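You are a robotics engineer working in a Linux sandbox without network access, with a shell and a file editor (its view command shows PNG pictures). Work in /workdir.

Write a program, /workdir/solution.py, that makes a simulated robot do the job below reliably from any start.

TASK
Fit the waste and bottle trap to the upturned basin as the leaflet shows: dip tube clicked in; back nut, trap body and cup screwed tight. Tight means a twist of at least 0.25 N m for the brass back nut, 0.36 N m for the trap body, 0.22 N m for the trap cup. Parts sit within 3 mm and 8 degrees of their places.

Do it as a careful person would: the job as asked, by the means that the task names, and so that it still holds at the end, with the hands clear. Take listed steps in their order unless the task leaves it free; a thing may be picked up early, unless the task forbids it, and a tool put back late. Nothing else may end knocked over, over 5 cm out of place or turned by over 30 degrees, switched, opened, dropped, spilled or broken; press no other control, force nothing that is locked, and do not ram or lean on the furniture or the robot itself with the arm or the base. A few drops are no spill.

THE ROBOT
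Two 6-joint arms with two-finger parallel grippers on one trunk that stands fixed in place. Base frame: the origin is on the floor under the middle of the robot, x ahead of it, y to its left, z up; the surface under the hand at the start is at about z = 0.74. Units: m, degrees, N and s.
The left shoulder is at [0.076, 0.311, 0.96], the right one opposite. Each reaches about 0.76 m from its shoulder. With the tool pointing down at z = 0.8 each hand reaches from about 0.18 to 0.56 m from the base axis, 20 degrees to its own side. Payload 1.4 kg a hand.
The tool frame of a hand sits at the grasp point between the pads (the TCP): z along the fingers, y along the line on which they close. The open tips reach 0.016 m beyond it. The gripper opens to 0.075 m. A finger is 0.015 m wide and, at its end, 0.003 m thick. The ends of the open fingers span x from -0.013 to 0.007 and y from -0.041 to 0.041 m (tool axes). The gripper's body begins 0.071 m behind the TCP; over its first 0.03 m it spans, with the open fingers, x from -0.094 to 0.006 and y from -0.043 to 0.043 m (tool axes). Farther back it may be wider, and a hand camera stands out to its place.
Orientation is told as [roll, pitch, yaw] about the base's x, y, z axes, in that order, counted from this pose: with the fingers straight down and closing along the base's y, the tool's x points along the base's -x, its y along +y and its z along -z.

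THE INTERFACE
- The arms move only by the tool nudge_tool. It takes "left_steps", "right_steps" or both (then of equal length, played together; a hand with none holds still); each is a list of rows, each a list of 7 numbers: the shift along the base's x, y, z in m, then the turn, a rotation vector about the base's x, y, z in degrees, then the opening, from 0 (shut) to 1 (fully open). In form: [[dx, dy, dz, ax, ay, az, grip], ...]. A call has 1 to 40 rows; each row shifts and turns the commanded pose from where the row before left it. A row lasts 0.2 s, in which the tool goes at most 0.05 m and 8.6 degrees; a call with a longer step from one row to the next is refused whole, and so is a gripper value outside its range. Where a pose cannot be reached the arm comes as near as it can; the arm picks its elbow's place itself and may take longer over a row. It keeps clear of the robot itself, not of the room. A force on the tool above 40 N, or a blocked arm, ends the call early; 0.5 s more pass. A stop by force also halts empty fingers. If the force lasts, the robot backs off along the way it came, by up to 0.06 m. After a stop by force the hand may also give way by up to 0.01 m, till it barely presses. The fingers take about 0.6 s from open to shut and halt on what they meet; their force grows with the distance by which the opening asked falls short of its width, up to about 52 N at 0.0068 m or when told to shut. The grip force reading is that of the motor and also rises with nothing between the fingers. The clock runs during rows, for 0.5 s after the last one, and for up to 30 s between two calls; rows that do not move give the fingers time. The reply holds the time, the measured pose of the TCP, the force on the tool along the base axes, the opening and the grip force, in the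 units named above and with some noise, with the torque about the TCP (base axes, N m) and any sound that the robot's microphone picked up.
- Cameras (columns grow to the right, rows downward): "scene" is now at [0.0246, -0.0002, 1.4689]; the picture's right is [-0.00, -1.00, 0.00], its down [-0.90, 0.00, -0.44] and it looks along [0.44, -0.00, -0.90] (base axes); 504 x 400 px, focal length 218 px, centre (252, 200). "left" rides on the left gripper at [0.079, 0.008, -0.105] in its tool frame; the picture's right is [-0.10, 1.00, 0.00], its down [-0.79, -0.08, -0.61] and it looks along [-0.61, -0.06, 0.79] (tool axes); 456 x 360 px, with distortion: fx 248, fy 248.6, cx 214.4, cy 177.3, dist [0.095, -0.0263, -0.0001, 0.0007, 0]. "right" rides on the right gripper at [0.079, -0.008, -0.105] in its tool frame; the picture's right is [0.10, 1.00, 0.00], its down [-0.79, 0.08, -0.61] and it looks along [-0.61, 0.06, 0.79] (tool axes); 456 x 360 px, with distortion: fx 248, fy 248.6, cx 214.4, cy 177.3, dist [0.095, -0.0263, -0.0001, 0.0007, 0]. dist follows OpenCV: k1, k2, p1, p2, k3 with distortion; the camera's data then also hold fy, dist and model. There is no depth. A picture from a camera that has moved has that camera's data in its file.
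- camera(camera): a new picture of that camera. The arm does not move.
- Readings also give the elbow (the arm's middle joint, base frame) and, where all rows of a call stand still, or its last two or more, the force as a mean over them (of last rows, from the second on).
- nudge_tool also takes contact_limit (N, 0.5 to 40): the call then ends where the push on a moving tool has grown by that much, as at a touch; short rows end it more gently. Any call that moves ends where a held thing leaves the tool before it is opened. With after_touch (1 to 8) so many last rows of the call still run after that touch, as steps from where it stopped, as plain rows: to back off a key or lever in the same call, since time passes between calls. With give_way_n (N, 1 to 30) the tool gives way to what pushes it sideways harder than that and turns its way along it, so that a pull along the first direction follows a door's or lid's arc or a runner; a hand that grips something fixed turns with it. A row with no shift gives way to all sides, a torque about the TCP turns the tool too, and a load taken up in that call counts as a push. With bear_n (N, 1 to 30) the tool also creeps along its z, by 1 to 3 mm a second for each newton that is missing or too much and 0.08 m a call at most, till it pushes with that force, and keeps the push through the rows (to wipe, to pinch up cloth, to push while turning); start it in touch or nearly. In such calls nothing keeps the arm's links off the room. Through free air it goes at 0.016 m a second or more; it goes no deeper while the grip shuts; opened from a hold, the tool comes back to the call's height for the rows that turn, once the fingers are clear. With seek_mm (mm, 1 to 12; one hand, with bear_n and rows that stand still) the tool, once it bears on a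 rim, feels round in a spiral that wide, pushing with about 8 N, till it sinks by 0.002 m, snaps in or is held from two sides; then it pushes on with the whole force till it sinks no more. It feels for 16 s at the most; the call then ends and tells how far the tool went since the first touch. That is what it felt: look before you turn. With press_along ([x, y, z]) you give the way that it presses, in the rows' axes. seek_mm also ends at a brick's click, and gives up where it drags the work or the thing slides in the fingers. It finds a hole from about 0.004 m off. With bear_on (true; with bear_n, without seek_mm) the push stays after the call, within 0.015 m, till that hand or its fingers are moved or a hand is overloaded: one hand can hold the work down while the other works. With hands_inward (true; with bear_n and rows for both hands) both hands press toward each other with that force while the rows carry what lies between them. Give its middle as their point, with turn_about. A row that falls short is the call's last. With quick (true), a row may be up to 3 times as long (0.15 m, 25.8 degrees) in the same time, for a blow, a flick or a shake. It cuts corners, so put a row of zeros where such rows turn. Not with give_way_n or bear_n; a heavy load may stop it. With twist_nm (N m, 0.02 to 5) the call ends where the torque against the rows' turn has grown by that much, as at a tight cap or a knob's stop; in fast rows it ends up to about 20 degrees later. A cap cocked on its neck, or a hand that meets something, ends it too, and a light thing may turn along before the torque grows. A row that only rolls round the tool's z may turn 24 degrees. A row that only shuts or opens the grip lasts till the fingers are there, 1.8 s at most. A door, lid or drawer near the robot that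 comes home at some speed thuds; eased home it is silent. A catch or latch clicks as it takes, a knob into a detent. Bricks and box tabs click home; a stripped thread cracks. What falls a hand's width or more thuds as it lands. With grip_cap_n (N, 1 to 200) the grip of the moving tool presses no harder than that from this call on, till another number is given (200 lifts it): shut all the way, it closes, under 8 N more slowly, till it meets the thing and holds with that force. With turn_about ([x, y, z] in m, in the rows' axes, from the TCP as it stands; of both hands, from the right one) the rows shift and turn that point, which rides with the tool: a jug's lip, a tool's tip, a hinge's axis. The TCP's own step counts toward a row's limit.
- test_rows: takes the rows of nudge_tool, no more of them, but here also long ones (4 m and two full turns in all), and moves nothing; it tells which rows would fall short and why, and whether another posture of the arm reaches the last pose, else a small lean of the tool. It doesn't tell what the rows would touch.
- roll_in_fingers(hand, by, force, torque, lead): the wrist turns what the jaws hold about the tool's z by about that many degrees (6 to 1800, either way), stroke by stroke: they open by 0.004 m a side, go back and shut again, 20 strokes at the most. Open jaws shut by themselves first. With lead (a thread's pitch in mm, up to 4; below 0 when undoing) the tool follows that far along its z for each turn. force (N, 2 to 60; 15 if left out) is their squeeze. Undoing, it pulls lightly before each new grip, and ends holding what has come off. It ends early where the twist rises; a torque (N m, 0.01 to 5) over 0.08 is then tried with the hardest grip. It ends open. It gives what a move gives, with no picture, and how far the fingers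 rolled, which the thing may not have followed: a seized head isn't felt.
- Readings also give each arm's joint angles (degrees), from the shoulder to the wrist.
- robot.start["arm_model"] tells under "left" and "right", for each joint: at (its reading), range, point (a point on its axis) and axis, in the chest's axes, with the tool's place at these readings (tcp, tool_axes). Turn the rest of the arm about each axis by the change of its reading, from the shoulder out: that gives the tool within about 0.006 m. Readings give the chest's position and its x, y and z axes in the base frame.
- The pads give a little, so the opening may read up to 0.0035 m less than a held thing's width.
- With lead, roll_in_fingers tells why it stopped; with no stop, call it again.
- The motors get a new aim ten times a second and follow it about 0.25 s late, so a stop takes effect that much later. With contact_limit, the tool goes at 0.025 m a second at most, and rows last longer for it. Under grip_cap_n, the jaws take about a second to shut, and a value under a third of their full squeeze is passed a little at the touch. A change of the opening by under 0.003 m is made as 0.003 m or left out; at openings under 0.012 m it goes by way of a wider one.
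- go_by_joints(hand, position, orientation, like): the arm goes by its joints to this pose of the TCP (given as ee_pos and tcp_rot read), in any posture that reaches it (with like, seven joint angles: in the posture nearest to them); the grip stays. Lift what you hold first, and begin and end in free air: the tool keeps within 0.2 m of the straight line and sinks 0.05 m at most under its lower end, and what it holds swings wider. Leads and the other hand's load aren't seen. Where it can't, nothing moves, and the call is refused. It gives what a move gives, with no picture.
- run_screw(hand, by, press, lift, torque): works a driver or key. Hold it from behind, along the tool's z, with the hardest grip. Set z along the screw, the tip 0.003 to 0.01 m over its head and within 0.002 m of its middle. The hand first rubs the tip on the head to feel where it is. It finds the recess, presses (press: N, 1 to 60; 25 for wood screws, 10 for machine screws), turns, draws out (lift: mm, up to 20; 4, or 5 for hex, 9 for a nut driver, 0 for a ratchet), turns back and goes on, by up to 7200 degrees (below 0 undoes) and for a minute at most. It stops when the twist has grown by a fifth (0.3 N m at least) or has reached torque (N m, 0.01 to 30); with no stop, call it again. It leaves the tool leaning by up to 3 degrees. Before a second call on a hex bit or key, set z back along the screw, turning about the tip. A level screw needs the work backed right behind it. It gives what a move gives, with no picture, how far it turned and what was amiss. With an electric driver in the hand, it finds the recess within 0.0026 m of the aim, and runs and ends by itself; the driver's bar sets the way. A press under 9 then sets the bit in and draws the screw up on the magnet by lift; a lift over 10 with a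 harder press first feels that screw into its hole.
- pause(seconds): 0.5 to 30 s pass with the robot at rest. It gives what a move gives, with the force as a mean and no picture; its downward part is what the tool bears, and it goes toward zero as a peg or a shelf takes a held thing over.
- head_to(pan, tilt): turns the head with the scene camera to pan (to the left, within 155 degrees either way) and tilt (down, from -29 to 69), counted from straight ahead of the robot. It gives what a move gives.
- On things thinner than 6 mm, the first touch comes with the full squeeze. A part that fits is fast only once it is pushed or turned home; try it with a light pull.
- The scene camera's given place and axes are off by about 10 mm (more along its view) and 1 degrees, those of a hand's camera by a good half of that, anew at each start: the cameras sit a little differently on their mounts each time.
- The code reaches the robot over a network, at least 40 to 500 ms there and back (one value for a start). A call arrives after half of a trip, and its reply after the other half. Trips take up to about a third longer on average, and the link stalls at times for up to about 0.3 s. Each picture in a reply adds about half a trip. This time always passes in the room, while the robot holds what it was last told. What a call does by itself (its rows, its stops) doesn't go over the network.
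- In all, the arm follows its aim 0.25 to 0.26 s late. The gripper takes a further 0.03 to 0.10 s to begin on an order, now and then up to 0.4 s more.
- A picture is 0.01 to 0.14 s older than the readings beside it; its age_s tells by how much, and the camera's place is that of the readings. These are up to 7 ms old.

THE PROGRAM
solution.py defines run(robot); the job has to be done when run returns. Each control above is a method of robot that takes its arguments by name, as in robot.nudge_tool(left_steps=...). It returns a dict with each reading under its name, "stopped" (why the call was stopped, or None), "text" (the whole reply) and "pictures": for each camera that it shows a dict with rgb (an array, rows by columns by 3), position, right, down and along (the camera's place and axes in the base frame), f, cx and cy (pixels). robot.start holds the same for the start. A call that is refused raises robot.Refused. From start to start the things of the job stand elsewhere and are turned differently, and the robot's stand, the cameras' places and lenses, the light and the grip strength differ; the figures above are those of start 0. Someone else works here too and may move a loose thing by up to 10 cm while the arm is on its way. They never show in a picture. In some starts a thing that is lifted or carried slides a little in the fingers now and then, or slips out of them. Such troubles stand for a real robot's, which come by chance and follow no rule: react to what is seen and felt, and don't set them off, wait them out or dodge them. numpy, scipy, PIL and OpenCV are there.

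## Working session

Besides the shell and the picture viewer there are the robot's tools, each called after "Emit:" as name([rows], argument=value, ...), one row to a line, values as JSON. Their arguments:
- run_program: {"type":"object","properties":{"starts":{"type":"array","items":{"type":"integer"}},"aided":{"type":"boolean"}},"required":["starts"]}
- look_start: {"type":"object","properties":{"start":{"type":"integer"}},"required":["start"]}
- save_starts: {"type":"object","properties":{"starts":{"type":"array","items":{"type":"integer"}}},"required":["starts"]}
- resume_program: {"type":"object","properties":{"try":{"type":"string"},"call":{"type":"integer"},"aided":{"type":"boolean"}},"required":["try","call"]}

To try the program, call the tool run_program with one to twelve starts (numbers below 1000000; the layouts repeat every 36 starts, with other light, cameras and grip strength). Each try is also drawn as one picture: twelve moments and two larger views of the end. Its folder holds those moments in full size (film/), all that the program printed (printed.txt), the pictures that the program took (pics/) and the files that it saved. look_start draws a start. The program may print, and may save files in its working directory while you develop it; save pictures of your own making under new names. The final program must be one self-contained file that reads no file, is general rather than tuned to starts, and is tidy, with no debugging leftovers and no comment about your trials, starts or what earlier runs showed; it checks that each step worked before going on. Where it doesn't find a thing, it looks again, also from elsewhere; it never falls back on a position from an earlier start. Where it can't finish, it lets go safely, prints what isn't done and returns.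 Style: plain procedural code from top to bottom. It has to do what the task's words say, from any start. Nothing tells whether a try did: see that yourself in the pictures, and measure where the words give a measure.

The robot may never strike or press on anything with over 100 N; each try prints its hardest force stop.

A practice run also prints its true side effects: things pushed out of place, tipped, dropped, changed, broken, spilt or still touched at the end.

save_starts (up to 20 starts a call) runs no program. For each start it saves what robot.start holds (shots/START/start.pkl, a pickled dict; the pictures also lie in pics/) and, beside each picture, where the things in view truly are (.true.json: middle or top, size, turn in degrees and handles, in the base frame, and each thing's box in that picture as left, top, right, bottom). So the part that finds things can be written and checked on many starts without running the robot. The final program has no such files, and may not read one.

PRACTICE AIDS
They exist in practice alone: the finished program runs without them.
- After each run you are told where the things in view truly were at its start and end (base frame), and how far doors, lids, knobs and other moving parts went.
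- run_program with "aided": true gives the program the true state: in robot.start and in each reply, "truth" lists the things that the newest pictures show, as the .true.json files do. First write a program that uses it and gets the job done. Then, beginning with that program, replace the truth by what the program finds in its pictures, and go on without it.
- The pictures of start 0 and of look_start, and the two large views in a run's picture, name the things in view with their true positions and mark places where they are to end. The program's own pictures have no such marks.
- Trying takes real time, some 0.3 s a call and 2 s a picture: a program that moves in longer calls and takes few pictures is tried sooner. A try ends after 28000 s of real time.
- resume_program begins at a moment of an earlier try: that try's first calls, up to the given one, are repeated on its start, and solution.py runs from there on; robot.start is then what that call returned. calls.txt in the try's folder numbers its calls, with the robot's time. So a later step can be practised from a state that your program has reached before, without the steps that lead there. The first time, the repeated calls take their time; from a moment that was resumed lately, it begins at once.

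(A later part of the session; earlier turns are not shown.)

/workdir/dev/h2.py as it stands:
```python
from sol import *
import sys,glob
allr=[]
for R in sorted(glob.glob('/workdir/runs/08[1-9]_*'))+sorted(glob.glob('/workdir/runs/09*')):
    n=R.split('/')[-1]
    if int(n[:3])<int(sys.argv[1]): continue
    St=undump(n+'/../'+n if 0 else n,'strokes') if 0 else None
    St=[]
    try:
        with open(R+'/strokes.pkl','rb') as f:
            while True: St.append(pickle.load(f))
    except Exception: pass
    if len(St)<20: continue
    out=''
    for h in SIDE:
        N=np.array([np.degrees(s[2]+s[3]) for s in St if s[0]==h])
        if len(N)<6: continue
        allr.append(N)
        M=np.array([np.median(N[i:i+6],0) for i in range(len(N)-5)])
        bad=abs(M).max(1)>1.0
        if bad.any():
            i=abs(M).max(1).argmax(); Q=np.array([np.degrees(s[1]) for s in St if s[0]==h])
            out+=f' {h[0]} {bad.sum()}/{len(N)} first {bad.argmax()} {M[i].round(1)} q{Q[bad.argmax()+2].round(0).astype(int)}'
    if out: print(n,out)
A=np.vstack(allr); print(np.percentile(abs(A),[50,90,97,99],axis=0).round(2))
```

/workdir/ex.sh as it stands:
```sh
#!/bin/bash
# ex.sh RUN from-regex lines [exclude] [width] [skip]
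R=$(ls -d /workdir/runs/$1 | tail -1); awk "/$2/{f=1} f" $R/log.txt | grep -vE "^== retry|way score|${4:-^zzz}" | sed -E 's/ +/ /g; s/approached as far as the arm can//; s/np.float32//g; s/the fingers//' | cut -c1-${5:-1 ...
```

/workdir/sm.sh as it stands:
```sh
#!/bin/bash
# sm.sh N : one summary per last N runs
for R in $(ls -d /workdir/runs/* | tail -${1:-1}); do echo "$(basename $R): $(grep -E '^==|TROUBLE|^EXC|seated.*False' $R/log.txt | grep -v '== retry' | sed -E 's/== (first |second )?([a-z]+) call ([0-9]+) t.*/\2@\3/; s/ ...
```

Emit:
run_program(starts=[37,39,41,42,43,64,46,47,53,59,38,40], aided=true)

```text
start 37: the program ran to its end; ended at 3180 s after 1313 calls; force stops 0; side effects: none; picture: runs/090_start37/film.png
truly, at the start (base frame, m): upturned steel basin middle [0.516, 0.041, 0.806], turned -91.0 degrees; thick rubber washer middle [0.553, 0.432, 0.757], turned -83.0 degrees; grey overflow collar middle [0.357, -0.256, 0.75], turned 54.0 degrees; thick rubber washer middle [0.575, 0.253, 0.757], turned -83.0 degrees; white plastic washer middle [0.564, 0.342, 0.755], turned -83.0 degrees; small red washer middle [0.662, 0.304, 0.755], turned -83.0 degrees; blue sealing ring middle [0.649, 0.403, 0.756], turned -83.0 degrees; brass back nut middle [0.645, -0.15, 0.745], turned 26.0 degrees; trap body middle [0.413, -0.399, 0.766], turned -173.0 degrees; grey dip tube middle [0.536, -0.318, 0.756], turned 127.0 degrees; trap cup middle [0.505, -0.152, 0.764], turned -9.0 degrees; blue taped plastic pipe middle [0.468, -0.565, 0.792], turned -90.0 degrees; red taped copper pipe middle [0.468, -0.615, 0.792], turned -90.0 degrees; long copper pipe middle [0.532, -0.565, 0.804], turned -90.0 degrees; grey blanking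 plug middle [0.468, -0.665, 0.769], turned -90.0 degrees; long plastic pipe middle [0.532, -0.615, 0.804], turned -90.0 degrees
truly, at the end (base frame, m): upturned steel basin middle [0.516, 0.041, 0.806], turned -92.0 degrees; grey overflow collar middle [0.521, 0.051, 0.826], turned 61.0 degrees; blue sealing ring middle [0.516, 0.041, 0.92], turned -106.0 degrees; brass back nut middle [0.516, 0.041, 0.85], turned 10.0 degrees; trap body middle [0.526, 0.031, 0.895], turned -43.0 degrees; trap cup middle [0.516, 0.041, 0.945], turned 5.0 degrees; blue taped plastic pipe middle [0.468, -0.565, 0.792], turned -90.0 degrees; red taped copper pipe middle [0.468, -0.615, 0.792], turned -90.0 degrees; grey blanking plug middle [0.468, -0.665, 0.769], turned -90.0 degrees

start 39: the program ran to its end; ended at 473 s after 181 calls; force stops 18, the hardest at 56 N; side effects: none; picture: runs/090_start39/film.png
truly, at the start (base frame, m): upturned steel basin middle [0.44, -0.029, 0.806], turned -102.0 degrees; thick rubber washer middle [0.389, 0.359, 0.757], turned -64.0 degrees; grey overflow collar middle [0.508, -0.369, 0.75], turned -42.0 degrees; thick rubber washer middle [0.468, 0.197, 0.757], turned -64.0 degrees; white plastic washer middle [0.428, 0.278, 0.755], turned -64.0 degrees; small red washer middle [0.533, 0.274, 0.755], turned -64.0 degrees; blue sealing ring middle [0.489, 0.364, 0.756], turned -64.0 degrees; brass back nut middle [0.521, -0.499, 0.745], turned -131.0 degrees; trap body middle [0.328, -0.253, 0.766], turned -166.0 degrees; grey dip tube middle [0.419, -0.498, 0.756], turned -102.0 degrees; washer board middle [0.47, 0.298, 0.747], turned -64.0 degrees; thread tape spool middle [0.4, 0.77, 0.748],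 turned -90.0 degrees
truly, at the end (base frame, m): upturned steel basin middle [0.428, -0.024, 0.806], turned -101.0 degrees; thick rubber washer middle [0.389, 0.359, 0.757], turned -64.0 degrees; grey overflow collar middle [0.508, -0.369, 0.75], turned -42.0 degrees; thick rubber washer middle [0.588, 0.462, 0.743], turned -46.0 degrees; white plastic washer middle [0.428, 0.278, 0.755], turned -64.0 degrees; small red washer middle [0.533, 0.274, 0.755], turned -64.0 degrees; blue sealing ring middle [0.489, 0.364, 0.756], turned -64.0 degrees; brass back nut middle [0.521, -0.499, 0.745], turned -131.0 degrees; trap body middle [0.328, -0.253, 0.766], turned -166.0 degrees; grey dip tube middle [0.419, -0.498, 0.756], turned -102.0 degrees; trap cup middle [0.728, -0.346, 0.764], turned -81.0 degrees; washer board middle [0.47, 0.298, 0.747], turned -64.0 degrees; trap leaflet middle [0.746, 0.199, 0.873], turned -93.0 degrees; sticky notes middle [0.78, 0.72, 0.745], turned -100.0 degrees; blue taped plastic pipe middle [0.418, -0.615, 0.792], turned -90.0 degrees; red taped copper pipe middle [0.418, -0.665, 0.792], turned -90.0 degrees

start 41: the program ran to its end; ended at 2842 s after 1072 calls; force stops 0; side effects: none; picture: runs/090_start41/film.png
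truly, at the start (base frame, m): upturned steel basin middle [0.53, 0.04, 0.806], turned -90.0 degrees; thick rubber washer middle [0.436, 0.466, 0.757], turned -82.0 degrees; grey overflow collar middle [0.341, 0.056, 0.75], turned -117.0 degrees; thick rubber washer middle [0.462, 0.288, 0.757], turned -82.0 degrees; white plastic washer middle [0.449, 0.377, 0.755], turned -82.0 degrees; blue sealing ring middle [0.533, 0.439, 0.756], turned -82.0 degrees; brass back nut middle [0.576, -0.366, 0.745], turned 90.0 degrees; trap body middle [0.46, -0.196, 0.766], turned -91.0 degrees; grey dip tube middle [0.372, -0.435, 0.756], turned -100.0 degrees; trap cup middle [0.465, -0.287, 0.764], turned 129.0 degrees; blue taped plastic pipe middle [0.468, -0.565, 0.792], turned -90.0 degrees; red taped copper pipe middle [0.468, -0.615, 0.792], turned -90.0 degrees; long copper pipe middle [0.532, -0.565, 0.804], turned -90.0 degrees; washer board middle [0.494, 0.383, 0.747], turned -82.0 degrees; grey blanking plug middle [0.468, -0.665, 0.769], turned -90.0 degrees; pipe stand middle [0.5, -0.64, 0.753], turned -90.0 degrees
truly, at the end (base frame, m): upturned steel basin middle [0.52, 0.038, 0.806], turned -91.0 degrees; grey overflow collar middle [0.522, 0.027, 0.826], turned -78.0 degrees; blue sealing ring middle [0.521, 0.038, 0.92], turned 157.0 degrees; brass back nut middle [0.52, 0.038, 0.85], turned 129.0 degrees; trap body middle [0.51, 0.028, 0.895], turned -136.0 degrees; trap cup middle [0.52, 0.038, 0.945], turned 173.0 degrees; blue taped plastic pipe middle [0.468, -0.565, 0.792], turned -90.0 degrees; red taped copper pipe middle [0.468, -0.615, 0.792], turned -90.0 degrees; grey blanking plug middle [0.468, -0.665, 0.769], turned -90.0 degrees

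start 42: the program ran to its end; ended at 2645 s after 1098 calls; force stops 0; side effects: none; picture: runs/090_start42/film.png
truly, at the start (base frame, m): upturned steel basin middle [0.48, 0.14, 0.806], turned -90.0 degrees; thick rubber washer middle [0.38, 0.56, 0.757], turned -95.0 degrees; grey overflow collar middle [0.351, -0.111, 0.75], turned 96.0 degrees; thick rubber washer middle [0.365, 0.381, 0.757], turned -95.0 degrees; white plastic washer middle [0.373, 0.47, 0.755], turned -95.0 degrees; small red washer middle [0.46, 0.413, 0.755], turned -95.0 degrees; blue sealing ring middle [0.469, 0.512, 0.756], turned -95.0 degrees; brass back nut middle [0.285, -0.263, 0.745], turned -91.0 degrees; trap body middle [0.613, -0.094, 0.766], turned -144.0 degrees; grey dip tube middle [0.421, -0.046, 0.756], turned -7.0 degrees; trap cup middle [0.462, -0.157, 0.764], turned 136.0 degrees; blue taped plastic pipe middle [0.418, -0.465, 0.792], turned -90.0 degrees; red taped copper pipe middle [0.418, -0.515, 0.792], turned -90.0 degrees; long copper pipe middle [0.482, -0.465, 0.804], turned -90.0 degrees; long plastic pipe middle [0.482, -0.515, 0.804], turned -90.0 degrees; grey blanking plug middle [0.418, -0.565, 0.769], turned -90.0 degrees
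truly, at the end (base frame, m): upturned steel basin middle [0.471, 0.151, 0.806], turned -92.0 degrees; grey overflow collar middle [0.466, 0.162, 0.826], turned 113.0 degrees; blue sealing ring middle [0.472, 0.151, 0.92], turned 158.0 degrees; brass back nut middle [0.471, 0.151, 0.85], turned 11.0 degrees; trap body middle [0.483, 0.159, 0.895], turned 36.0 degrees; trap cup middle [0.471, 0.151, 0.945], turned 172.0 degrees; red taped copper pipe middle [0.418, -0.515, 0.792], turned -90.0 degrees; blue taped plastic pipe middle [0.418, -0.465, 0.792], turned -90.0 degrees; grey blanking plug middle [0.418, -0.565, 0.769], turned -90.0 degrees; washer board middle [0.431, 0.469, 0.747], turned -100.0 degrees; long plastic pipe middle [0.482, -0.515, 0.804], turned -90.0 degrees; long copper pipe middle [0.482, -0.465, 0.804], turned -90.0 degrees; pipe stand middle [0.45, -0.54, 0.753], turned -90.0 degrees; red taped plastic pipe middle [0.482, -0.565, 0.786], turned -90.0 degrees

start 43: the program ran to its end; ended at 2452 s after 914 calls; force stops 0; side effects: none; picture: runs/090_start43/film.png
truly, at the start (base frame, m): upturned steel basin middle [0.438, -0.062, 0.806], turned 1.0 degrees; thick rubber washer middle [0.349, 0.32, 0.757], turned -97.0 degrees; grey overflow collar middle [0.404, -0.545, 0.75], turned -115.0 degrees; thick rubber washer middle [0.327, 0.142, 0.757], turned -97.0 degrees; white plastic washer middle [0.338, 0.231, 0.755], turned -97.0 degrees; small red washer middle [0.423, 0.17, 0.755], turned -97.0 degrees; blue sealing ring middle [0.436, 0.269, 0.756], turned -97.0 degrees; brass back nut middle [0.588, -0.265, 0.745], turned -30.0 degrees; trap body middle [0.527, -0.482, 0.766], turned 70.0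 degrees; grey dip tube middle [0.451, -0.281, 0.756], turned -55.0 degrees; trap cup middle [0.507, -0.376, 0.764], turned -61.0 degrees; blue taped plastic pipe middle [0.418, -0.665, 0.792], turned -90.0 degrees; washer board middle [0.384, 0.225, 0.747], turned -97.0 degrees; red taped copper pipe middle [0.418, -0.715, 0.792], turned -90.0 degrees; long copper pipe middle [0.482, -0.665, 0.804], turned -90.0 degrees; long plastic pipe middle [0.482, -0.715, 0.804], turned -90.0 degrees
truly, at the end (base frame, m): upturned steel basin middle [0.433, -0.063, 0.806], turned -2.0 degrees; thick rubber washer middle [0.432, -0.063, 0.839], turned 141.0 degrees; grey overflow collar middle [0.442, -0.07, 0.826], turned -33.0 degrees; white plastic washer middle [0.432, -0.064, 0.843], turned -88.0 degrees; blue sealing ring middle [0.432, -0.063, 0.92], turned -55.0 degrees; brass back nut middle [0.433, -0.063, 0.85], turned 5.0 degrees; trap body middle [0.447, -0.062, 0.895], turned 5.0 degrees; grey dip tube middle [0.433, -0.063, 0.916], turned -77.0 degrees; trap cup middle [0.433, -0.063, 0.945], turned -13.0 degrees; blue taped plastic pipe middle [0.418, -0.665, 0.792], turned -90.0 degrees; red taped copper pipe middle [0.418, -0.715, 0.792], turned -90.0 degrees; long copper pipe middle [0.482, -0.665, 0.804], turned -90.0 degrees; thread tape spool middle [0.4, 0.72, 0.748], turned -90.0 degrees; washer board middle [0.383, 0.225, 0.747], turned -97.0 degrees

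start 64: the program ran to its end; ended at 2820 s after 1067 calls; force stops 0; side effects: none; picture: runs/090_start64/film.png
truly, at the start (base frame, m): upturned steel basin middle [0.43, -0.01, 0.806], turned -90.0 degrees; thick rubber washer middle [0.347, 0.392, 0.757], turned -108.0 degrees; grey overflow collar middle [0.392, -0.398, 0.75], turned -89.0 degrees; thick rubber washer middle [0.291, 0.221, 0.757], turned -108.0 degrees; white plastic washer middle [0.319, 0.307, 0.755], turned -108.0 degrees; small red washer middle [0.391, 0.231, 0.755], turned -108.0 degrees; blue sealing ring middle [0.422, 0.326, 0.756], turned -108.0 degrees; brass back nut middle [0.274, -0.408, 0.745], turned 150.0 degrees; trap body middle [0.318, -0.265, 0.766], turned -102.0 degrees; grey dip tube middle [0.493, -0.267, 0.756], turned 79.0 degrees; trap cup middle [0.537, -0.399, 0.764], turned -171.0 degrees; blue taped plastic pipe middle [0.368, -0.615, 0.792], turned -90.0 degrees; red taped copper pipe middle [0.368, -0.665, 0.792], turned -90.0 degrees; long copper pipe middle [0.432, -0.615, 0.804], turned -90.0 degrees; long plastic pipe middle [0.432, -0.665, 0.804], turned -90.0 degrees; grey blanking plug middle [0.368, -0.715, 0.769], turned -90.0 degrees
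truly, at the end (base frame, m): upturned steel basin middle [0.423, -0.01, 0.806], turned -94.0 degrees; thick rubber washer middle [0.423, -0.01, 0.839], turned 145.0 degrees; grey overflow collar middle [0.433, -0.016, 0.826], turned -28.0 degrees; white plastic washer middle [0.424, -0.011, 0.843], turned 151.0 degrees; blue sealing ring middle [0.424, -0.011, 0.92], turned -138.0 degrees; brass back nut middle [0.423, -0.01, 0.85], turned 129.0 degrees; trap body middle [0.414, -0.022, 0.895], turned -128.0 degrees; grey dip tube middle [0.423, -0.01, 0.916], turned -69.0 degrees; trap cup middle [0.423, -0.01, 0.945], turned -117.0 degrees; blue taped plastic pipe middle [0.368, -0.615, 0.792], turned -90.0 degrees; red taped copper pipe middle [0.368, -0.665, 0.792], turned -90.0 degrees; long copper pipe middle [0.432, -0.615, 0.804], turned -90.0 degrees; long plastic pipe middle [0.432, -0.665, 0.804], turned -90.0 degrees; grey blanking plug middle [0.368, -0.715, 0.769], turned -90.0 degrees; washer board middle [0.362, 0.293, 0.747], turned -108.0 degrees; pipe stand middle [0.4, -0.69, 0.753], turned -90.0 degrees

start 46: the program ran to its end; ended at 2053 s after 865 calls; force stops 0; side effects: none; picture: runs/090_start46/film.png
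truly, at the start (base frame, m): upturned steel basin middle [0.371, -0.024, 0.806], turned -90.0 degrees; thick rubber washer middle [0.301, 0.345, 0.757], turned -89.0 degrees; grey overflow collar middle [0.204, -0.226, 0.75], turned 131.0 degrees; thick rubber washer middle [0.303, 0.165, 0.757], turned -89.0 degrees; white plastic washer middle [0.302, 0.255, 0.755], turned -89.0 degrees; small red washer middle [0.394, 0.206, 0.755], turned -89.0 degrees; blue sealing ring middle [0.393, 0.306, 0.756], turned -89.0 degrees; brass back nut middle [0.229, -0.378, 0.745], turned 89.0 degrees; trap body middle [0.36, -0.298, 0.766], turned -65.0 degrees; grey dip tube middle [0.399, -0.467, 0.756], turned -137.0 degrees; trap cup middle [0.473, -0.227, 0.764], turned -160.0 degrees; washer board middle [0.348, 0.255, 0.747], turned -89.0 degrees; trap leaflet middle [0.653, 0.272, 0.873], turned -95.0 degrees
truly, at the end (base frame, m): upturned steel basin middle [0.364, -0.027, 0.806], turned -97.0 degrees; thick rubber washer middle [0.364, -0.027, 0.839], turned 142.0 degrees; grey overflow collar middle [0.353, -0.033, 0.826], turned -150.0 degrees; white plastic washer middle [0.364, -0.027, 0.843], turned -107.0 degrees; blue sealing ring middle [0.364, -0.027, 0.92], turned 141.0 degrees; brass back nut middle [0.364, -0.027, 0.85], turned -171.0 degrees; trap body middle [0.362, -0.042, 0.895], turned -97.0 degrees; grey dip tube middle [0.364, -0.027, 0.916], turned 138.0 degrees; trap cup middle [0.364, -0.027, 0.945], turned -125.0 degrees; blue taped plastic pipe middle [0.318, -0.615, 0.792], turned -90.0 degrees; red taped copper pipe middle [0.318, -0.665, 0.792], turned -90.0 degrees; long copper pipe middle [0.382, -0.615, 0.804], turned -90.0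 degrees; long plastic pipe middle [0.382, -0.665, 0.804], turned -90.0 degrees; grey blanking plug middle [0.318, -0.715, 0.769], turned -90.0 degrees; pipe stand middle [0.35, -0.69, 0.753], turned -90.0 degrees; red taped plastic pipe middle [0.382, -0.715, 0.786], turned -90.0 degrees

start 47: the program ran to its end; ended at 2074 s after 905 calls; force stops 0; side effects: none; picture: runs/090_start47/film.png
truly, at the start (base frame, m): upturned steel basin middle [0.373, 0.032, 0.806], turned -88.0 degrees; thick rubber washer middle [0.252, 0.466, 0.757], turned -86.0 degrees; grey overflow collar middle [0.352, -0.19, 0.75], turned 79.0 degrees; thick rubber washer middle [0.266, 0.287, 0.757], turned -86.0 degrees; white plastic washer middle [0.259, 0.376, 0.755], turned -86.0 degrees; small red washer middle [0.354, 0.333, 0.755], turned -86.0 degrees; blue sealing ring middle [0.347, 0.433, 0.756], turned -86.0 degrees; brass back nut middle [0.231, -0.208, 0.745], turned 179.0 degrees; trap body middle [0.353, -0.428, 0.766], turned 173.0 degrees; grey dip tube middle [0.504, -0.187, 0.756], turned 93.0 degrees; trap cup middle [0.549, -0.312, 0.764], turned 81.0 degrees; washer board middle [0.305, 0.38, 0.747], turned -86.0 degrees; trap leaflet middle [0.657, 0.227, 0.873], turned -99.0 degrees; blue taped plastic pipe middle [0.318, -0.565, 0.792], turned -90.0 degrees
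truly, at the end (base frame, m): upturned steel basin middle [0.371, 0.03, 0.806], turned -90.0 degrees; thick rubber washer middle [0.371, 0.03, 0.839], turned 140.0 degrees; grey overflow collar middle [0.373, 0.041, 0.826], turned 82.0 degrees; white plastic washer middle [0.372, 0.03, 0.843], turned 137.0 degrees; blue sealing ring middle [0.372, 0.03, 0.92], turned -44.0 degrees; brass back nut middle [0.371, 0.03, 0.85], turned 138.0 degrees; trap body middle [0.38, 0.019, 0.895], turned -52.0 degrees; grey dip tube middle [0.371, 0.03, 0.916], turned -76.0 degrees; trap cup middle [0.371, 0.03, 0.945], turned 133.0 degrees; blue taped plastic pipe middle [0.318, -0.565, 0.792], turned -90.0 degrees; red taped copper pipe middle [0.318, -0.615, 0.792], turned -90.0 degrees; long copper pipe middle [0.382, -0.565, 0.804], turned -90.0 degrees; long plastic pipe middle [0.382, -0.615, 0.804], turned -90.0 degrees; washer board middle [0.305, 0.379, 0.747], turned -86.0 degrees; grey blanking plug middle [0.318, -0.665, 0.769], turned -90.0 degrees; pipe stand middle [0.35, -0.64, 0.753], turned -90.0 degrees

start 53: the program ran to its end; ended at 1906 s after 713 calls; force stops 0; side effects: none; picture: runs/090_start53/film.png
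truly, at the start (base frame, m): upturned steel basin middle [0.511, 0.136, 0.806], turned -87.0 degrees; thick rubber washer middle [0.362, 0.543, 0.757], turned -80.0 degrees; grey overflow collar middle [0.501, -0.122, 0.75], turned 131.0 degrees; thick rubber washer middle [0.392, 0.366, 0.757], turned -80.0 degrees; white plastic washer middle [0.377, 0.455, 0.755], turned -80.0 degrees; small red washer middle [0.476, 0.421, 0.755], turned -80.0 degrees; blue sealing ring middle [0.459, 0.519, 0.756], turned -80.0 degrees; brass back nut middle [0.464, -0.284, 0.745], turned 154.0 degrees; trap body middle [0.734, -0.045, 0.766], turned -4.0 degrees; grey dip tube middle [0.344, -0.131, 0.756], turned -99.0 degrees; trap cup middle [0.68, -0.161, 0.764], turned 128.0 degrees; blue taped plastic pipe middle [0.468, -0.465, 0.792], turned -90.0 degrees; red taped copper pipe middle [0.468, -0.515, 0.792], turned -90.0 degrees; long copper pipe middle [0.532, -0.465, 0.804], turned -90.0 degrees; long plastic pipe middle [0.532, -0.515, 0.804], turned -90.0 degrees; washer board middle [0.422, 0.462, 0.747], turned -80.0 degrees
truly, at the end (base frame, m): upturned steel basin middle [0.508, 0.137, 0.806], turned -87.0 degrees; grey overflow collar middle [0.499, 0.145, 0.826], turned 143.0 degrees; small red washer middle [0.329, -0.044, 0.748], turned -145.0 degrees; blue sealing ring middle [0.528, 0.488, 0.742], turned -44.0 degrees; brass back nut middle [0.508, 0.137, 0.85], turned -169.0 degrees; trap body middle [0.734, -0.045, 0.766], turned -4.0 degrees; grey dip tube middle [0.344, -0.131, 0.756], turned -99.0 degrees; trap cup middle [0.68, -0.161, 0.764], turned 128.0 degrees; washer board middle [0.388, 0.028, 0.786], turned 153.0 degrees; blue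 taped plastic pipe middle [0.468, -0.465, 0.792], turned -90.0 degrees; long copper pipe middle [0.532, -0.465, 0.804], turned -90.0 degrees

start 59: the program ran to its end; ended at 3165 s after 1191 calls; force stops 0; side effects: none; picture: runs/090_start59/film.png
truly, at the start (base frame, m): upturned steel basin middle [0.522, 0.018, 0.806], turned -91.0 degrees; thick rubber washer middle [0.447, 0.464, 0.757], turned -85.0 degrees; grey overflow collar middle [0.723, -0.104, 0.75], turned -154.0 degrees; thick rubber washer middle [0.463, 0.285, 0.757], turned -85.0 degrees; white plastic washer middle [0.455, 0.375, 0.755], turned -85.0 degrees; small red washer middle [0.551, 0.333, 0.755], turned -85.0 degrees; blue sealing ring middle [0.543, 0.432, 0.756], turned -85.0 degrees; brass back nut middle [0.497, -0.434, 0.745], turned -41.0 degrees; trap body middle [0.323, 0.091, 0.766], turned 101.0 degrees; grey dip tube middle [0.409, -0.206, 0.756], turned -155.0 degrees; trap cup middle [0.764, -0.282, 0.764], turned -58.0 degrees; red taped copper pipe middle [0.468, -0.615, 0.792], turned -90.0 degrees; long copper pipe middle [0.532, -0.565, 0.804], turned -90.0 degrees; grey blanking plug middle [0.468, -0.665, 0.769], turned -90.0 degrees; washer board middle [0.501, 0.379, 0.747], turned -85.0 degrees; pipe stand middle [0.5, -0.64, 0.753], turned -90.0 degrees
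truly, at the end (base frame, m): upturned steel basin middle [0.519, 0.017, 0.806], turned -93.0 degrees; grey overflow collar middle [0.509, 0.014, 0.826], turned -158.0 degrees; blue sealing ring middle [0.519, 0.017, 0.92], turned -152.0 degrees; trap body middle [0.505, 0.016, 0.895], turned -175.0 degrees; trap cup middle [0.519, 0.017, 0.945], turned -44.0 degrees; blue taped plastic pipe middle [0.468, -0.565, 0.792], turned -90.0 degrees; red taped copper pipe middle [0.468, -0.615, 0.792], turned -90.0 degrees; grey blanking plug middle [0.468, -0.665, 0.769], turned -90.0 degrees

start 38: the program ran to its end; ended at 2522 s after 1012 calls; force stops 1, the hardest at 40 N; side effects: none; picture: runs/090_start38/film.png
truly, at the start (base frame, m): upturned steel basin middle [0.48, -0.015, 0.806], turned -5.0 degrees; thick rubber washer middle [0.465, 0.395, 0.757], turned -65.0 degrees; grey overflow collar middle [0.761, -0.215, 0.75], turned 129.0 degrees; thick rubber washer middle [0.54, 0.231, 0.757], turned -65.0 degrees; white plastic washer middle [0.502, 0.313, 0.755], turned -65.0 degrees; small red washer middle [0.607, 0.306, 0.755], turned -65.0 degrees; blue sealing ring middle [0.565, 0.397, 0.756], turned -65.0 degrees; brass back nut middle [0.443, -0.452, 0.745], turned 179.0 degrees; trap body middle [0.536, -0.242, 0.766], turned 36.0 degrees; grey dip tube middle [0.696, -0.076, 0.756], turned -94.0 degrees; trap cup middle [0.548, -0.47, 0.764], turned -141.0 degrees; blue taped plastic pipe middle [0.518, -0.615, 0.792], turned -90.0 degrees; washer board middle [0.544, 0.332, 0.747], turned -65.0 degrees; long copper pipe middle [0.582, -0.615, 0.804], turned -90.0 degrees; long plastic pipe middle [0.582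, -0.665, 0.804], turned -90.0 degrees; pipe stand middle [0.55, -0.69, 0.753], turned -90.0 degrees
truly, at the end (base frame, m): upturned steel basin middle [0.472, -0.016, 0.806], turned -8.0 degrees; grey overflow collar middle [0.461, -0.019, 0.826], turned -165.0 degrees; blue sealing ring middle [0.565, 0.399, 0.756], turned -65.0 degrees; brass back nut middle [0.472, -0.016, 0.85], turned -117.0 degrees; trap body middle [0.464, -0.028, 0.895], turned -122.0 degrees; grey dip tube middle [0.508, -0.236, 0.78], turned -53.0 degrees; trap cup middle [0.548, -0.47, 0.764], turned -141.0 degrees; trap leaflet middle [0.838, 0.188, 0.873], turned -97.0 degrees; washer board middle [0.544, 0.334, 0.747], turned -65.0 degrees
truly, parts that move: brown mailer right inner wall turns from 90 (shut) to 0 (open) degrees: 0 at the start, 0 to 0 on the way, 0 at the end

start 40: the program ran to its end; ended at 3176 s after 1248 calls; force stops 0; side effects: none; picture: runs/090_start40/film.png
truly, at the start (base frame, m): upturned steel basin middle [0.62, -0.152, 0.806], turned -14.0 degrees; thick rubber washer middle [0.351, 0.461, 0.757], turned -115.0 degrees; grey overflow collar middle [0.351, -0.443, 0.75], turned 47.0 degrees; thick rubber washer middle [0.273, 0.298, 0.757], turned -115.0 degrees; white plastic washer middle [0.312, 0.38, 0.755], turned -115.0 degrees; small red washer middle [0.373, 0.295, 0.755], turned -115.0 degrees; blue sealing ring middle [0.416, 0.385, 0.756], turned -115.0 degrees; brass back nut middle [0.257, -0.334, 0.745], turned 80.0 degrees; trap body middle [0.506, -0.396, 0.766], turned 105.0 degrees; grey dip tube middle [0.372, -0.111, 0.756], turned 60.0 degrees; trap cup middle [0.234, -0.114, 0.764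], turned 76.0 degrees; washer board middle [0.353, 0.36, 0.747], turned -115.0 degrees; trap leaflet middle [0.646, 0.316, 0.873], turned -89.0 degrees
truly, at the end (base frame, m): upturned steel basin middle [0.606, -0.155, 0.806], turned -13.0 degrees; grey overflow collar middle [0.595, -0.154, 0.826], turned 173.0 degrees; blue sealing ring middle [0.412, 0.366, 0.756], turned -134.0 degrees; brass back nut middle [0.606, -0.155, 0.85], turned 81.0 degrees; trap body middle [0.597, -0.166, 0.895], turned -131.0 degrees; grey dip tube middle [0.389, 0.064, 0.78], turned 90.0 degrees; trap cup middle [0.234, -0.114, 0.764], turned 76.0 degrees; washer board middle [0.332, 0.329, 0.747], turned -126.0 degrees; trap leaflet middle [0.646, 0.316, 0.873], turned -89.0 degrees
```

```bash
cd /workdir; ./sm.sh 12 600 | sed -E 's/ rubber@[0-9]+ collar@[0-9]+ rubber@[0-9]+ white/ white/'; cd dev; python3 h2.py 90 | cut -c1-200; cat ../runs/090*/log.txt | grep -c reanchor
```

```text
090_start37: rubber@43 collar@81 rubber@117 <second rubber did not go over> white@166 nut@236 red@515 <red slipped> body@582 tube@828 <tube does not go down> blue@1017 2x<blue slipped> cup@1114 end@1311 
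090_start38: rubber@46 collar@90 <hand does not get down to the collar> <collar does not stay where it is seen> <unseated> rubber@195 white@263 nut@299 red@502 body@544 <body slipped> tube@776 3x<tube is out of reach> <tube does not stay where it is seen> 4x<tube is out of reach> EXC InterruptedError('too many troubles') fit_part:2400 dev_stop:2497 
090_start39: rubber@43 <first rubber did not go over> <first rubber has slid in the fingers> 6x<left arm is held up> EXC InterruptedError('too many troubles') fit_part:2400 dev_stop:2497 
090_start40: white@235 <fingers missed the white> nut@309 red@618 4x<red slipped> body@777 tube@1055 6x<tube is no longer under the hand> 2x<tube does not stay where it is seen> EXC InterruptedError('too many troubles') fit_part:2400 dev_stop:2497 
090_start41: rubber@44 collar@90 <collar slipped> rubber@133 white@164 nut@222 red@501 body@545 tube@767 blue@818 cup@865 end@1070 
090_start42: white@162 nut@191 <hand does not get down to the nut> <unseated> red@408 2x<red slipped> 3x<fingers missed the red> body@554 tube@747 <tube does not go down> blue@827 cup@876 3x<cup did not catch its thread> <unseated> end@1096 
090_start43: white@136 nut@192 red@377 body@422 tube@631 blue@685 <blue slipped> cup@752 end@912 
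090_start46: white@168 nut@197 red@402 body@444 tube@626 blue@671 cup@717 end@863 
090_start47: white@142 nut@171 red@379 body@421 tube@606 blue@652 2x<blue slipped> cup@742 end@902 
090_start53: rubber@43 <first rubber did not go over> collar@106 rubber@136 white@173 <unseated> nut@204 red@426 <red slipped> <red does not stay where it is seen> 3x<hand does not get down to the red> 2x<red is no longer under the hand> <hand does not get down to the red> EXC InterruptedError('too many troubles') fit_part:2400 dev_stop:2497 
090_start59: rubber@45 collar@82 2x<collar does not go down> rubber@130 white@163 nut@192 red@452 body@496 <hand does not get down to the body> tube@798 blue@863 <blue slipped> <blue was held too loosely> <blue did not go over> <blue slipped> cup@946 <waste was not found again> end@1189 
090_start64: white@154 nut@183 red@375 body@420 tube@633 blue@744 <blue slipped> 3x<unseated> <blue did not go over> <blue slipped> 3x<unseated> cup@903 end@1065 
090_start37  l 14/263 first 37 [ 0.5 -0.2 -0.3 -3.  -0.7  0.3] q[-32  36  86  20  77 -21]
090_start38  r 11/112 first 0 [-0.4  2.7 -4.5 -2.2 -0.1  0.5] q[ 11  93  13  19 111  13]
090_start39  l 18/40 first 12 [-0.6 -0.7  0.3  1.1  2.3 -0.4] q[-49  25 132 -45  65 -15]
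090_start40  l 8/33 first 14 [ 0.4  0.8  0.1 -2.   0.8  0.4] q[-14  50  94  56  73  34]
090_start42  l 5/179 first 33 [ 1.4  1.6  6.4 -9.4  6.9 10.5] q[-22  32  81  47  86 -20]
090_start53  l 1/85 first 79 [-0.   2.4  0.6 -1.5 -1.2  0.1] q[-44  56  74  49  96 -90] r 11/19 first 3 [-0.3  3.1  1.7 -4.3  0.2  0.7] q[ 34  65  56  77  94 -13]
090_start59  l 4/126 first 31 [ 0.   1.1  0.1 -0.8  0.1 -0.4] q[-19  54  73  73 123 -19]
[[0.07 0.19 0.25 0.25 0.17 0.12]
 [0.19 0.49 0.67 0.72 0.41 0.3 ]
 [0.29 0.7  1.   1.27 0.77 0.43]
 [0.49 1.97 1.46 2.73 1.36 0.61]]
14
```

```bash
cd /workdir; ./ex.sh 090_start39 '^== first' 44 'viewpoint|nothing|stack' 150; head -30 runs/090_start39/log.txt | grep -n "waste" | cut -c1-100
```

```text
== first rubber call 43 t109 12:39 cpu 11
 plan first rubber left cost 1/0 tilt 20 hd -25
 seen 15 first rubber 0.79 1.00 raw z 750.7 lean 2.4 [462.2 200.8 753.2] {off -6 4 -1 y-64/-40}
 seen 16 first rubber 0.84 1.00 raw z 752.4 lean 0.9 [462.7 201.4 753.3] {off -5 4 -1 y-64/-41}
 held 17 0.87 [-0.7 -0.0 -0.1] tip 0.3 w 45.5 
 held 18 0.84 [-0.1 -0.0 0.2] tip 0.2 w 45.5 
 waste 18 left 0.94 0.94 [-2.7 0.4 0.0] z 871.9 raw 872.6 b -0.16
 truly {-1 -1 880 t1 y-44}
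 held 19 0.80 [-0.1 0.0 0.2] tip 0.2 w 45.5 
 waste 19 left 0.81 0.52 [-3.6 4.3 6.5] z 878.4 raw 878.4 b -0.16
 truly {-4 3 890 t1 y-44}
 held 20 0.78 [-0.1 -0.0 0.1] tip 0.1 w 45.5 
 waste 20 left 0.83 0.42 [-0.8 -0.5 -0.5] z 877.9 raw 877.9 b -0.16
 TROUBLE the first rubber did not go over
 held 21 0.83 [0.1 0.1 -0.2] tip 0.2 w 45.5 
 held 22 0.83 [-0.0 -0.0 0.1] tip 0.2 w 45.5 
 waste 22 left 1.00 1.00 [5.9 -2.5 -6.2] z 871.7 raw 872.4 b -0.14
 truly {2 -1 882 t1 y-44}
 held 23 0.78 [0.1 0.0 -0.2] tip 0.2 w 45.5 
 waste 23 left 0.54 0.27 [0.9 -1.3 1.6] z 873.3 raw 873.3 b -0.14
 held 24 0.56 [-2.6 -0.7 9.6] tip 23.8 w 58.1 
 truly {6 -1 871 t17 y-51}
 held 25 0.56 [-6.6 0.5 2.7] tip 25.7 w 58.1 
 waste 25 left 0.20 0.00 [0.0 0.0 0.0] z 873.3 raw 869.0 b -0.14
 reanchor [-0.3 -0.2 0.7 2. 0.6 0.2]
 OFF [3.6 -1.5 4.0] [-0.2 0.1 0.6 1.1 0.6 0.2]
 held 26 0.49 [3.3 -1.5 2.0] tip 3.8 w 58.1 unseen
 truly {-4 0 860 t1 y-41}
 held 27 0.41 [-3.2 0.1 -1.8] tip 11.9 w 58.1 
 waste 27 left 0.46 0.23 [-4.7 -7.3 2.9] z 876.2 raw 876.2 b -0.14
 reanchor [-0.5 -0.4 0.6 2.2 1.9 -0.1]
 OFF [3.0 3.5 0.7] [-0.5 -0.6 0.2 0.9 1.4 -0.3]
 held 28 0.51 [5.9 -0.7 3.7] tip 2.0 w 58.1 unseen
 truly {-3 -2 866 t9 y-40}
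 held 29 0.51 [9.6 -1.4 -5.4] tip 12.9 w 58.1 
 waste 29 left 0.31 0.00 [3.5 6.9 -5.7] z 870.5 raw 870.5 b -0.14
 OFF [-3.0 -0.3 -1.6] [ 0.1 0.2 -0.2 -0.8 0.8 -0.2]
 held 30 0.44 [0.1 0.1 0.1] tip 3.2 w 57.9 unseen
 truly {2 -1 857 t15 y-37}
 held 31 0.53 [3.6 1.5 -11.6] tip 14.4 w 57.9 
 waste 31 left 0.25 0.00 [0.0 0.0 0.0] z 870.5 raw 871.1 b -0.14
 TROUBLE the first rubber has slid in 
 held 32 0.85 [0.3 -0.2 0.0] tip 0.8 w 57.9 
 held 33 0.76 [5.5 -0.1 3.2] tip 0.7 w 57.9 
5:  waste 2 left 1.00 1.00 [-14.6 -11.5 0.1] z 872.1 raw 877.0 b -0.03
6:  waste 3 left 0.81 0.81 [1.4 -1.5 -0.2] z 871.8 raw 867.0 b -0.14
7:  waste 4 left 0.88 0.88 [-3.3 3.8 0.8] z 872.7 raw 878.7 b -0.13
8:  waste 5 left 0.79 0.79 [-0.6 -1.2 -0.6] z 872.1 raw 872.5 b -0.12
9:  waste 6 right 0.90 0.90 [5.3 2.6 -0.3] z 871.8 raw 871.6 b 0.13
10:  waste 7 right 0.90 0.90 [0.7 1.3 -0.1] z 871.7 raw 867.8 b 0.15
11:  waste 8 right 0.94 0.94 [-0.7 2.3 1.4] z 873.1 raw 875.2 b -0.04
12:  waste 9 right 0.98 0.98 [1.9 -1.7 -1.2] z 871.8 raw 873.1 b 0.04
24:  waste 18 left 0.94 0.94 [-2.7 0.4 0.0] z 871.9 raw 872.6 b -0.16
27:  waste 19 left 0.81 0.52 [-3.6 4.3 6.5] z 878.4 raw 878.4 b -0.16
30:  waste 20 left 0.83 0.42 [-0.8 -0.5 -0.5] z 877.9 raw 877.9 b -0.16
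```

```bash
cd /workdir; ./ex.sh 090_start39 '^== first' 22 'viewpoint|nothing|stack' 190 45; python3 dev/show.py 090_start39 3 0.8 0 19r 25r 32r 33r 34r 35r; sed -n '/^def find_bore/,/^def /p' src/s2_vision.py
```

```text
 !! c138 stopped in row 5 (left hand): the force on the tool passed its limit at 40 N (the readings are from after the stop)
 OFF [0.6 40.3 6.1] [-0.7 0.4 0.4 1. 0.7 -1.1]
 plan first rubber left cost 11/10 tilt 25 hd 2
 !! c144 stopped in row 7 (left hand): the force on the tool passed its limit at 56 N (the readings are from after the stop)
 !! c146 stopped in row 6 (left hand): the force on the tool passed its limit at 51 N (the readings are from after the stop)
 TROUBLE the left arm is held up
 !! c149 stopped in row 7 (left hand): the force on the tool passed its limit at 40 N (the readings are from after the stop)
 plan first rubber left cost 11/10 tilt 25 hd 2
 !! c151 stopped in row 7 (left hand): the force on the tool passed its limit at 51 N (the readings are from after the stop)
 !! c153 stopped in row 6 (left hand): the force on the tool passed its limit at 49 N (the readings are from after the stop)
 TROUBLE the left arm is held up
 !! c156 stopped in row 7 (left hand): the force on the tool passed its limit at 40 N (the readings are from after the stop)
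 plan first rubber left cost 11/10 tilt 25 hd 2
 !! c158 stopped in row 6 (left hand): the force on the tool passed its limit at 49 N (the readings are from after the stop)
 !! c160 stopped in row 6 (left hand): the force on the tool passed its limit at 46 N (the readings are from after the stop)
 TROUBLE the left arm is held up
 !! c163 stopped in row 7 (left hand): the force on the tool passed its limit at 40 N (the readings are from after the stop)
 plan first rubber left cost 11/10 tilt 25 hd 2
 !! c165 stopped in row 6 (left hand): the force on the tool passed its limit at 50 N (the readings are from after the stop)
 !! c167 stopped in row 6 (left hand): the force on the tool passed its limit at 48 N (the readings are from after the stop)
 TROUBLE the left arm is held up
 !! c170 stopped in row 7 (left hand): the force on the tool passed its limit at 40 N (the readings are from after the stop)
def find_bore(view, c, span, deep):
    """The waste's bore, a dark disc, near where it is expected. deep: by how much its distance may be off."""
    a = np.arange(48) * np.pi / 24
    spokes, away = np.c_[np.cos(a), np.sin(a), 0 * a], np.linalg.norm(c - view['eye'])
    rim, n = flatten(view, c + BORE * spokes, np.cross(UP, spokes), spokes)
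    middle, light = rim.mean(0), np.log(cv2.GaussianBlur(view['grey'], (0, 0), 0.7) + 8)
    m = int(span * view['f'][0] / away) + 1
    shifts, scales = np.stack(combine(*[range(-m, m + 1)] * 2), 1)[:, None], 1 + np.linspace(-6, 6, 5) * deep
    scores = []
    for scale in scales:
        px, within = middle + shifts + (rim - middle) * scale, middle + shifts + (rim - middle) * 0.5
        inner, core = sample(light, px - 1.5 * n), sample(light, within)
        rough = abs(np.c_[inner, core] - np.percentile(core, 30, 1)[:, None]).clip(0, 0.5)
        step = (sample(light, px + 1.5 * n) - inner).clip(None, 0.8) * sample(view['free'], px)
        scores.append(step.mean(1) - (rough * sample(view['free'], np.hstack([px, within]))).mean(1))
    around = project(view, c + np.vstack([0.018 * spokes[::2] - UP * 0.003, 0.045 * spokes[::4] - UP * 0.062])) + shifts
    green = (sample(view['warm'] + view['cool'], around) < -0.16).mean(1)
    k, i = np.unravel_index(np.argmax(scores - 0.6 * green * (span > CLOSE)), np.shape(scores))
    c = view['eye'] + ray(view, project(view, c) + shifts[i, 0]) * away / scales[k]
    steps = np.arange(-3.5, 3.55, 0.1)
    for _ in range(2):
        rim, n = flatten(view, c + BORE * spokes, np.cross(UP, spokes), spokes)
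        free = sample(view['free'], rim) > 0.99
        if free.sum() < 12:
            return dict(c=c, match=0, whole=0)
        rim, n = rim[free], n[free]
        grey = sample(view['grey'] ** 2.2, rim[:, None] + steps[:, None] * n[:, None], cv2.INTER_CUBIC)
        dark = grey[:, 5:15].mean(1, keepdims=True).clip(np.median(grey[:, 5:15]))
        bright = grey[:, 49:57].mean(1, keepdims=True)
        bright = bright.clip(None, np.percentile(bright, 35))
        off = steps[((grey > (dark + bright) / 2) & (steps > -2.45)).argmax(1)] - 0.05
        J, along = slopes(view, c + BORE * spokes[free], n, c)[:, :3], unit(c - view['eye'])
        d = least_squares(lambda d: np.r_[J @ d / 1000 - off, 0.5 * (along @ (c + d / 1000 - view['eye']) - away) / deep],
                          np.zeros(3), loss='cauchy', f_scale=0.25)
        c = c + d.x / 1000
    good = abs(d.fun[:-1]) < 0.5
    contrast = min(1, scores[k][i] / free.mean() / 0.3)
    fit = dict(c=c, A=np.eye(3), match=contrast * good.sum() / max(free.sum(), 24), whole=good.sum() / len(spokes))
    show_fit(view, 'bore', dict(fit, dbg=(rim, good)))  # dev
    return fit


def off_table(view, area):Traceback (most recent call last):
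  File "/workdir/dev/show.py", line 11, in <module>
    raw=a.endswith('r');n=int(a.rstrip('r'));d=pickle.load(open(run+'/v%03d.pkl'%n,'rb'))
                                                           ~~~~^^^^^^^^^^^^^^^^^^^^^^^^^
FileNotFoundError: [Errno 2] No such file or directory: '/workdir/runs/090_start39/v034.pkl'
```

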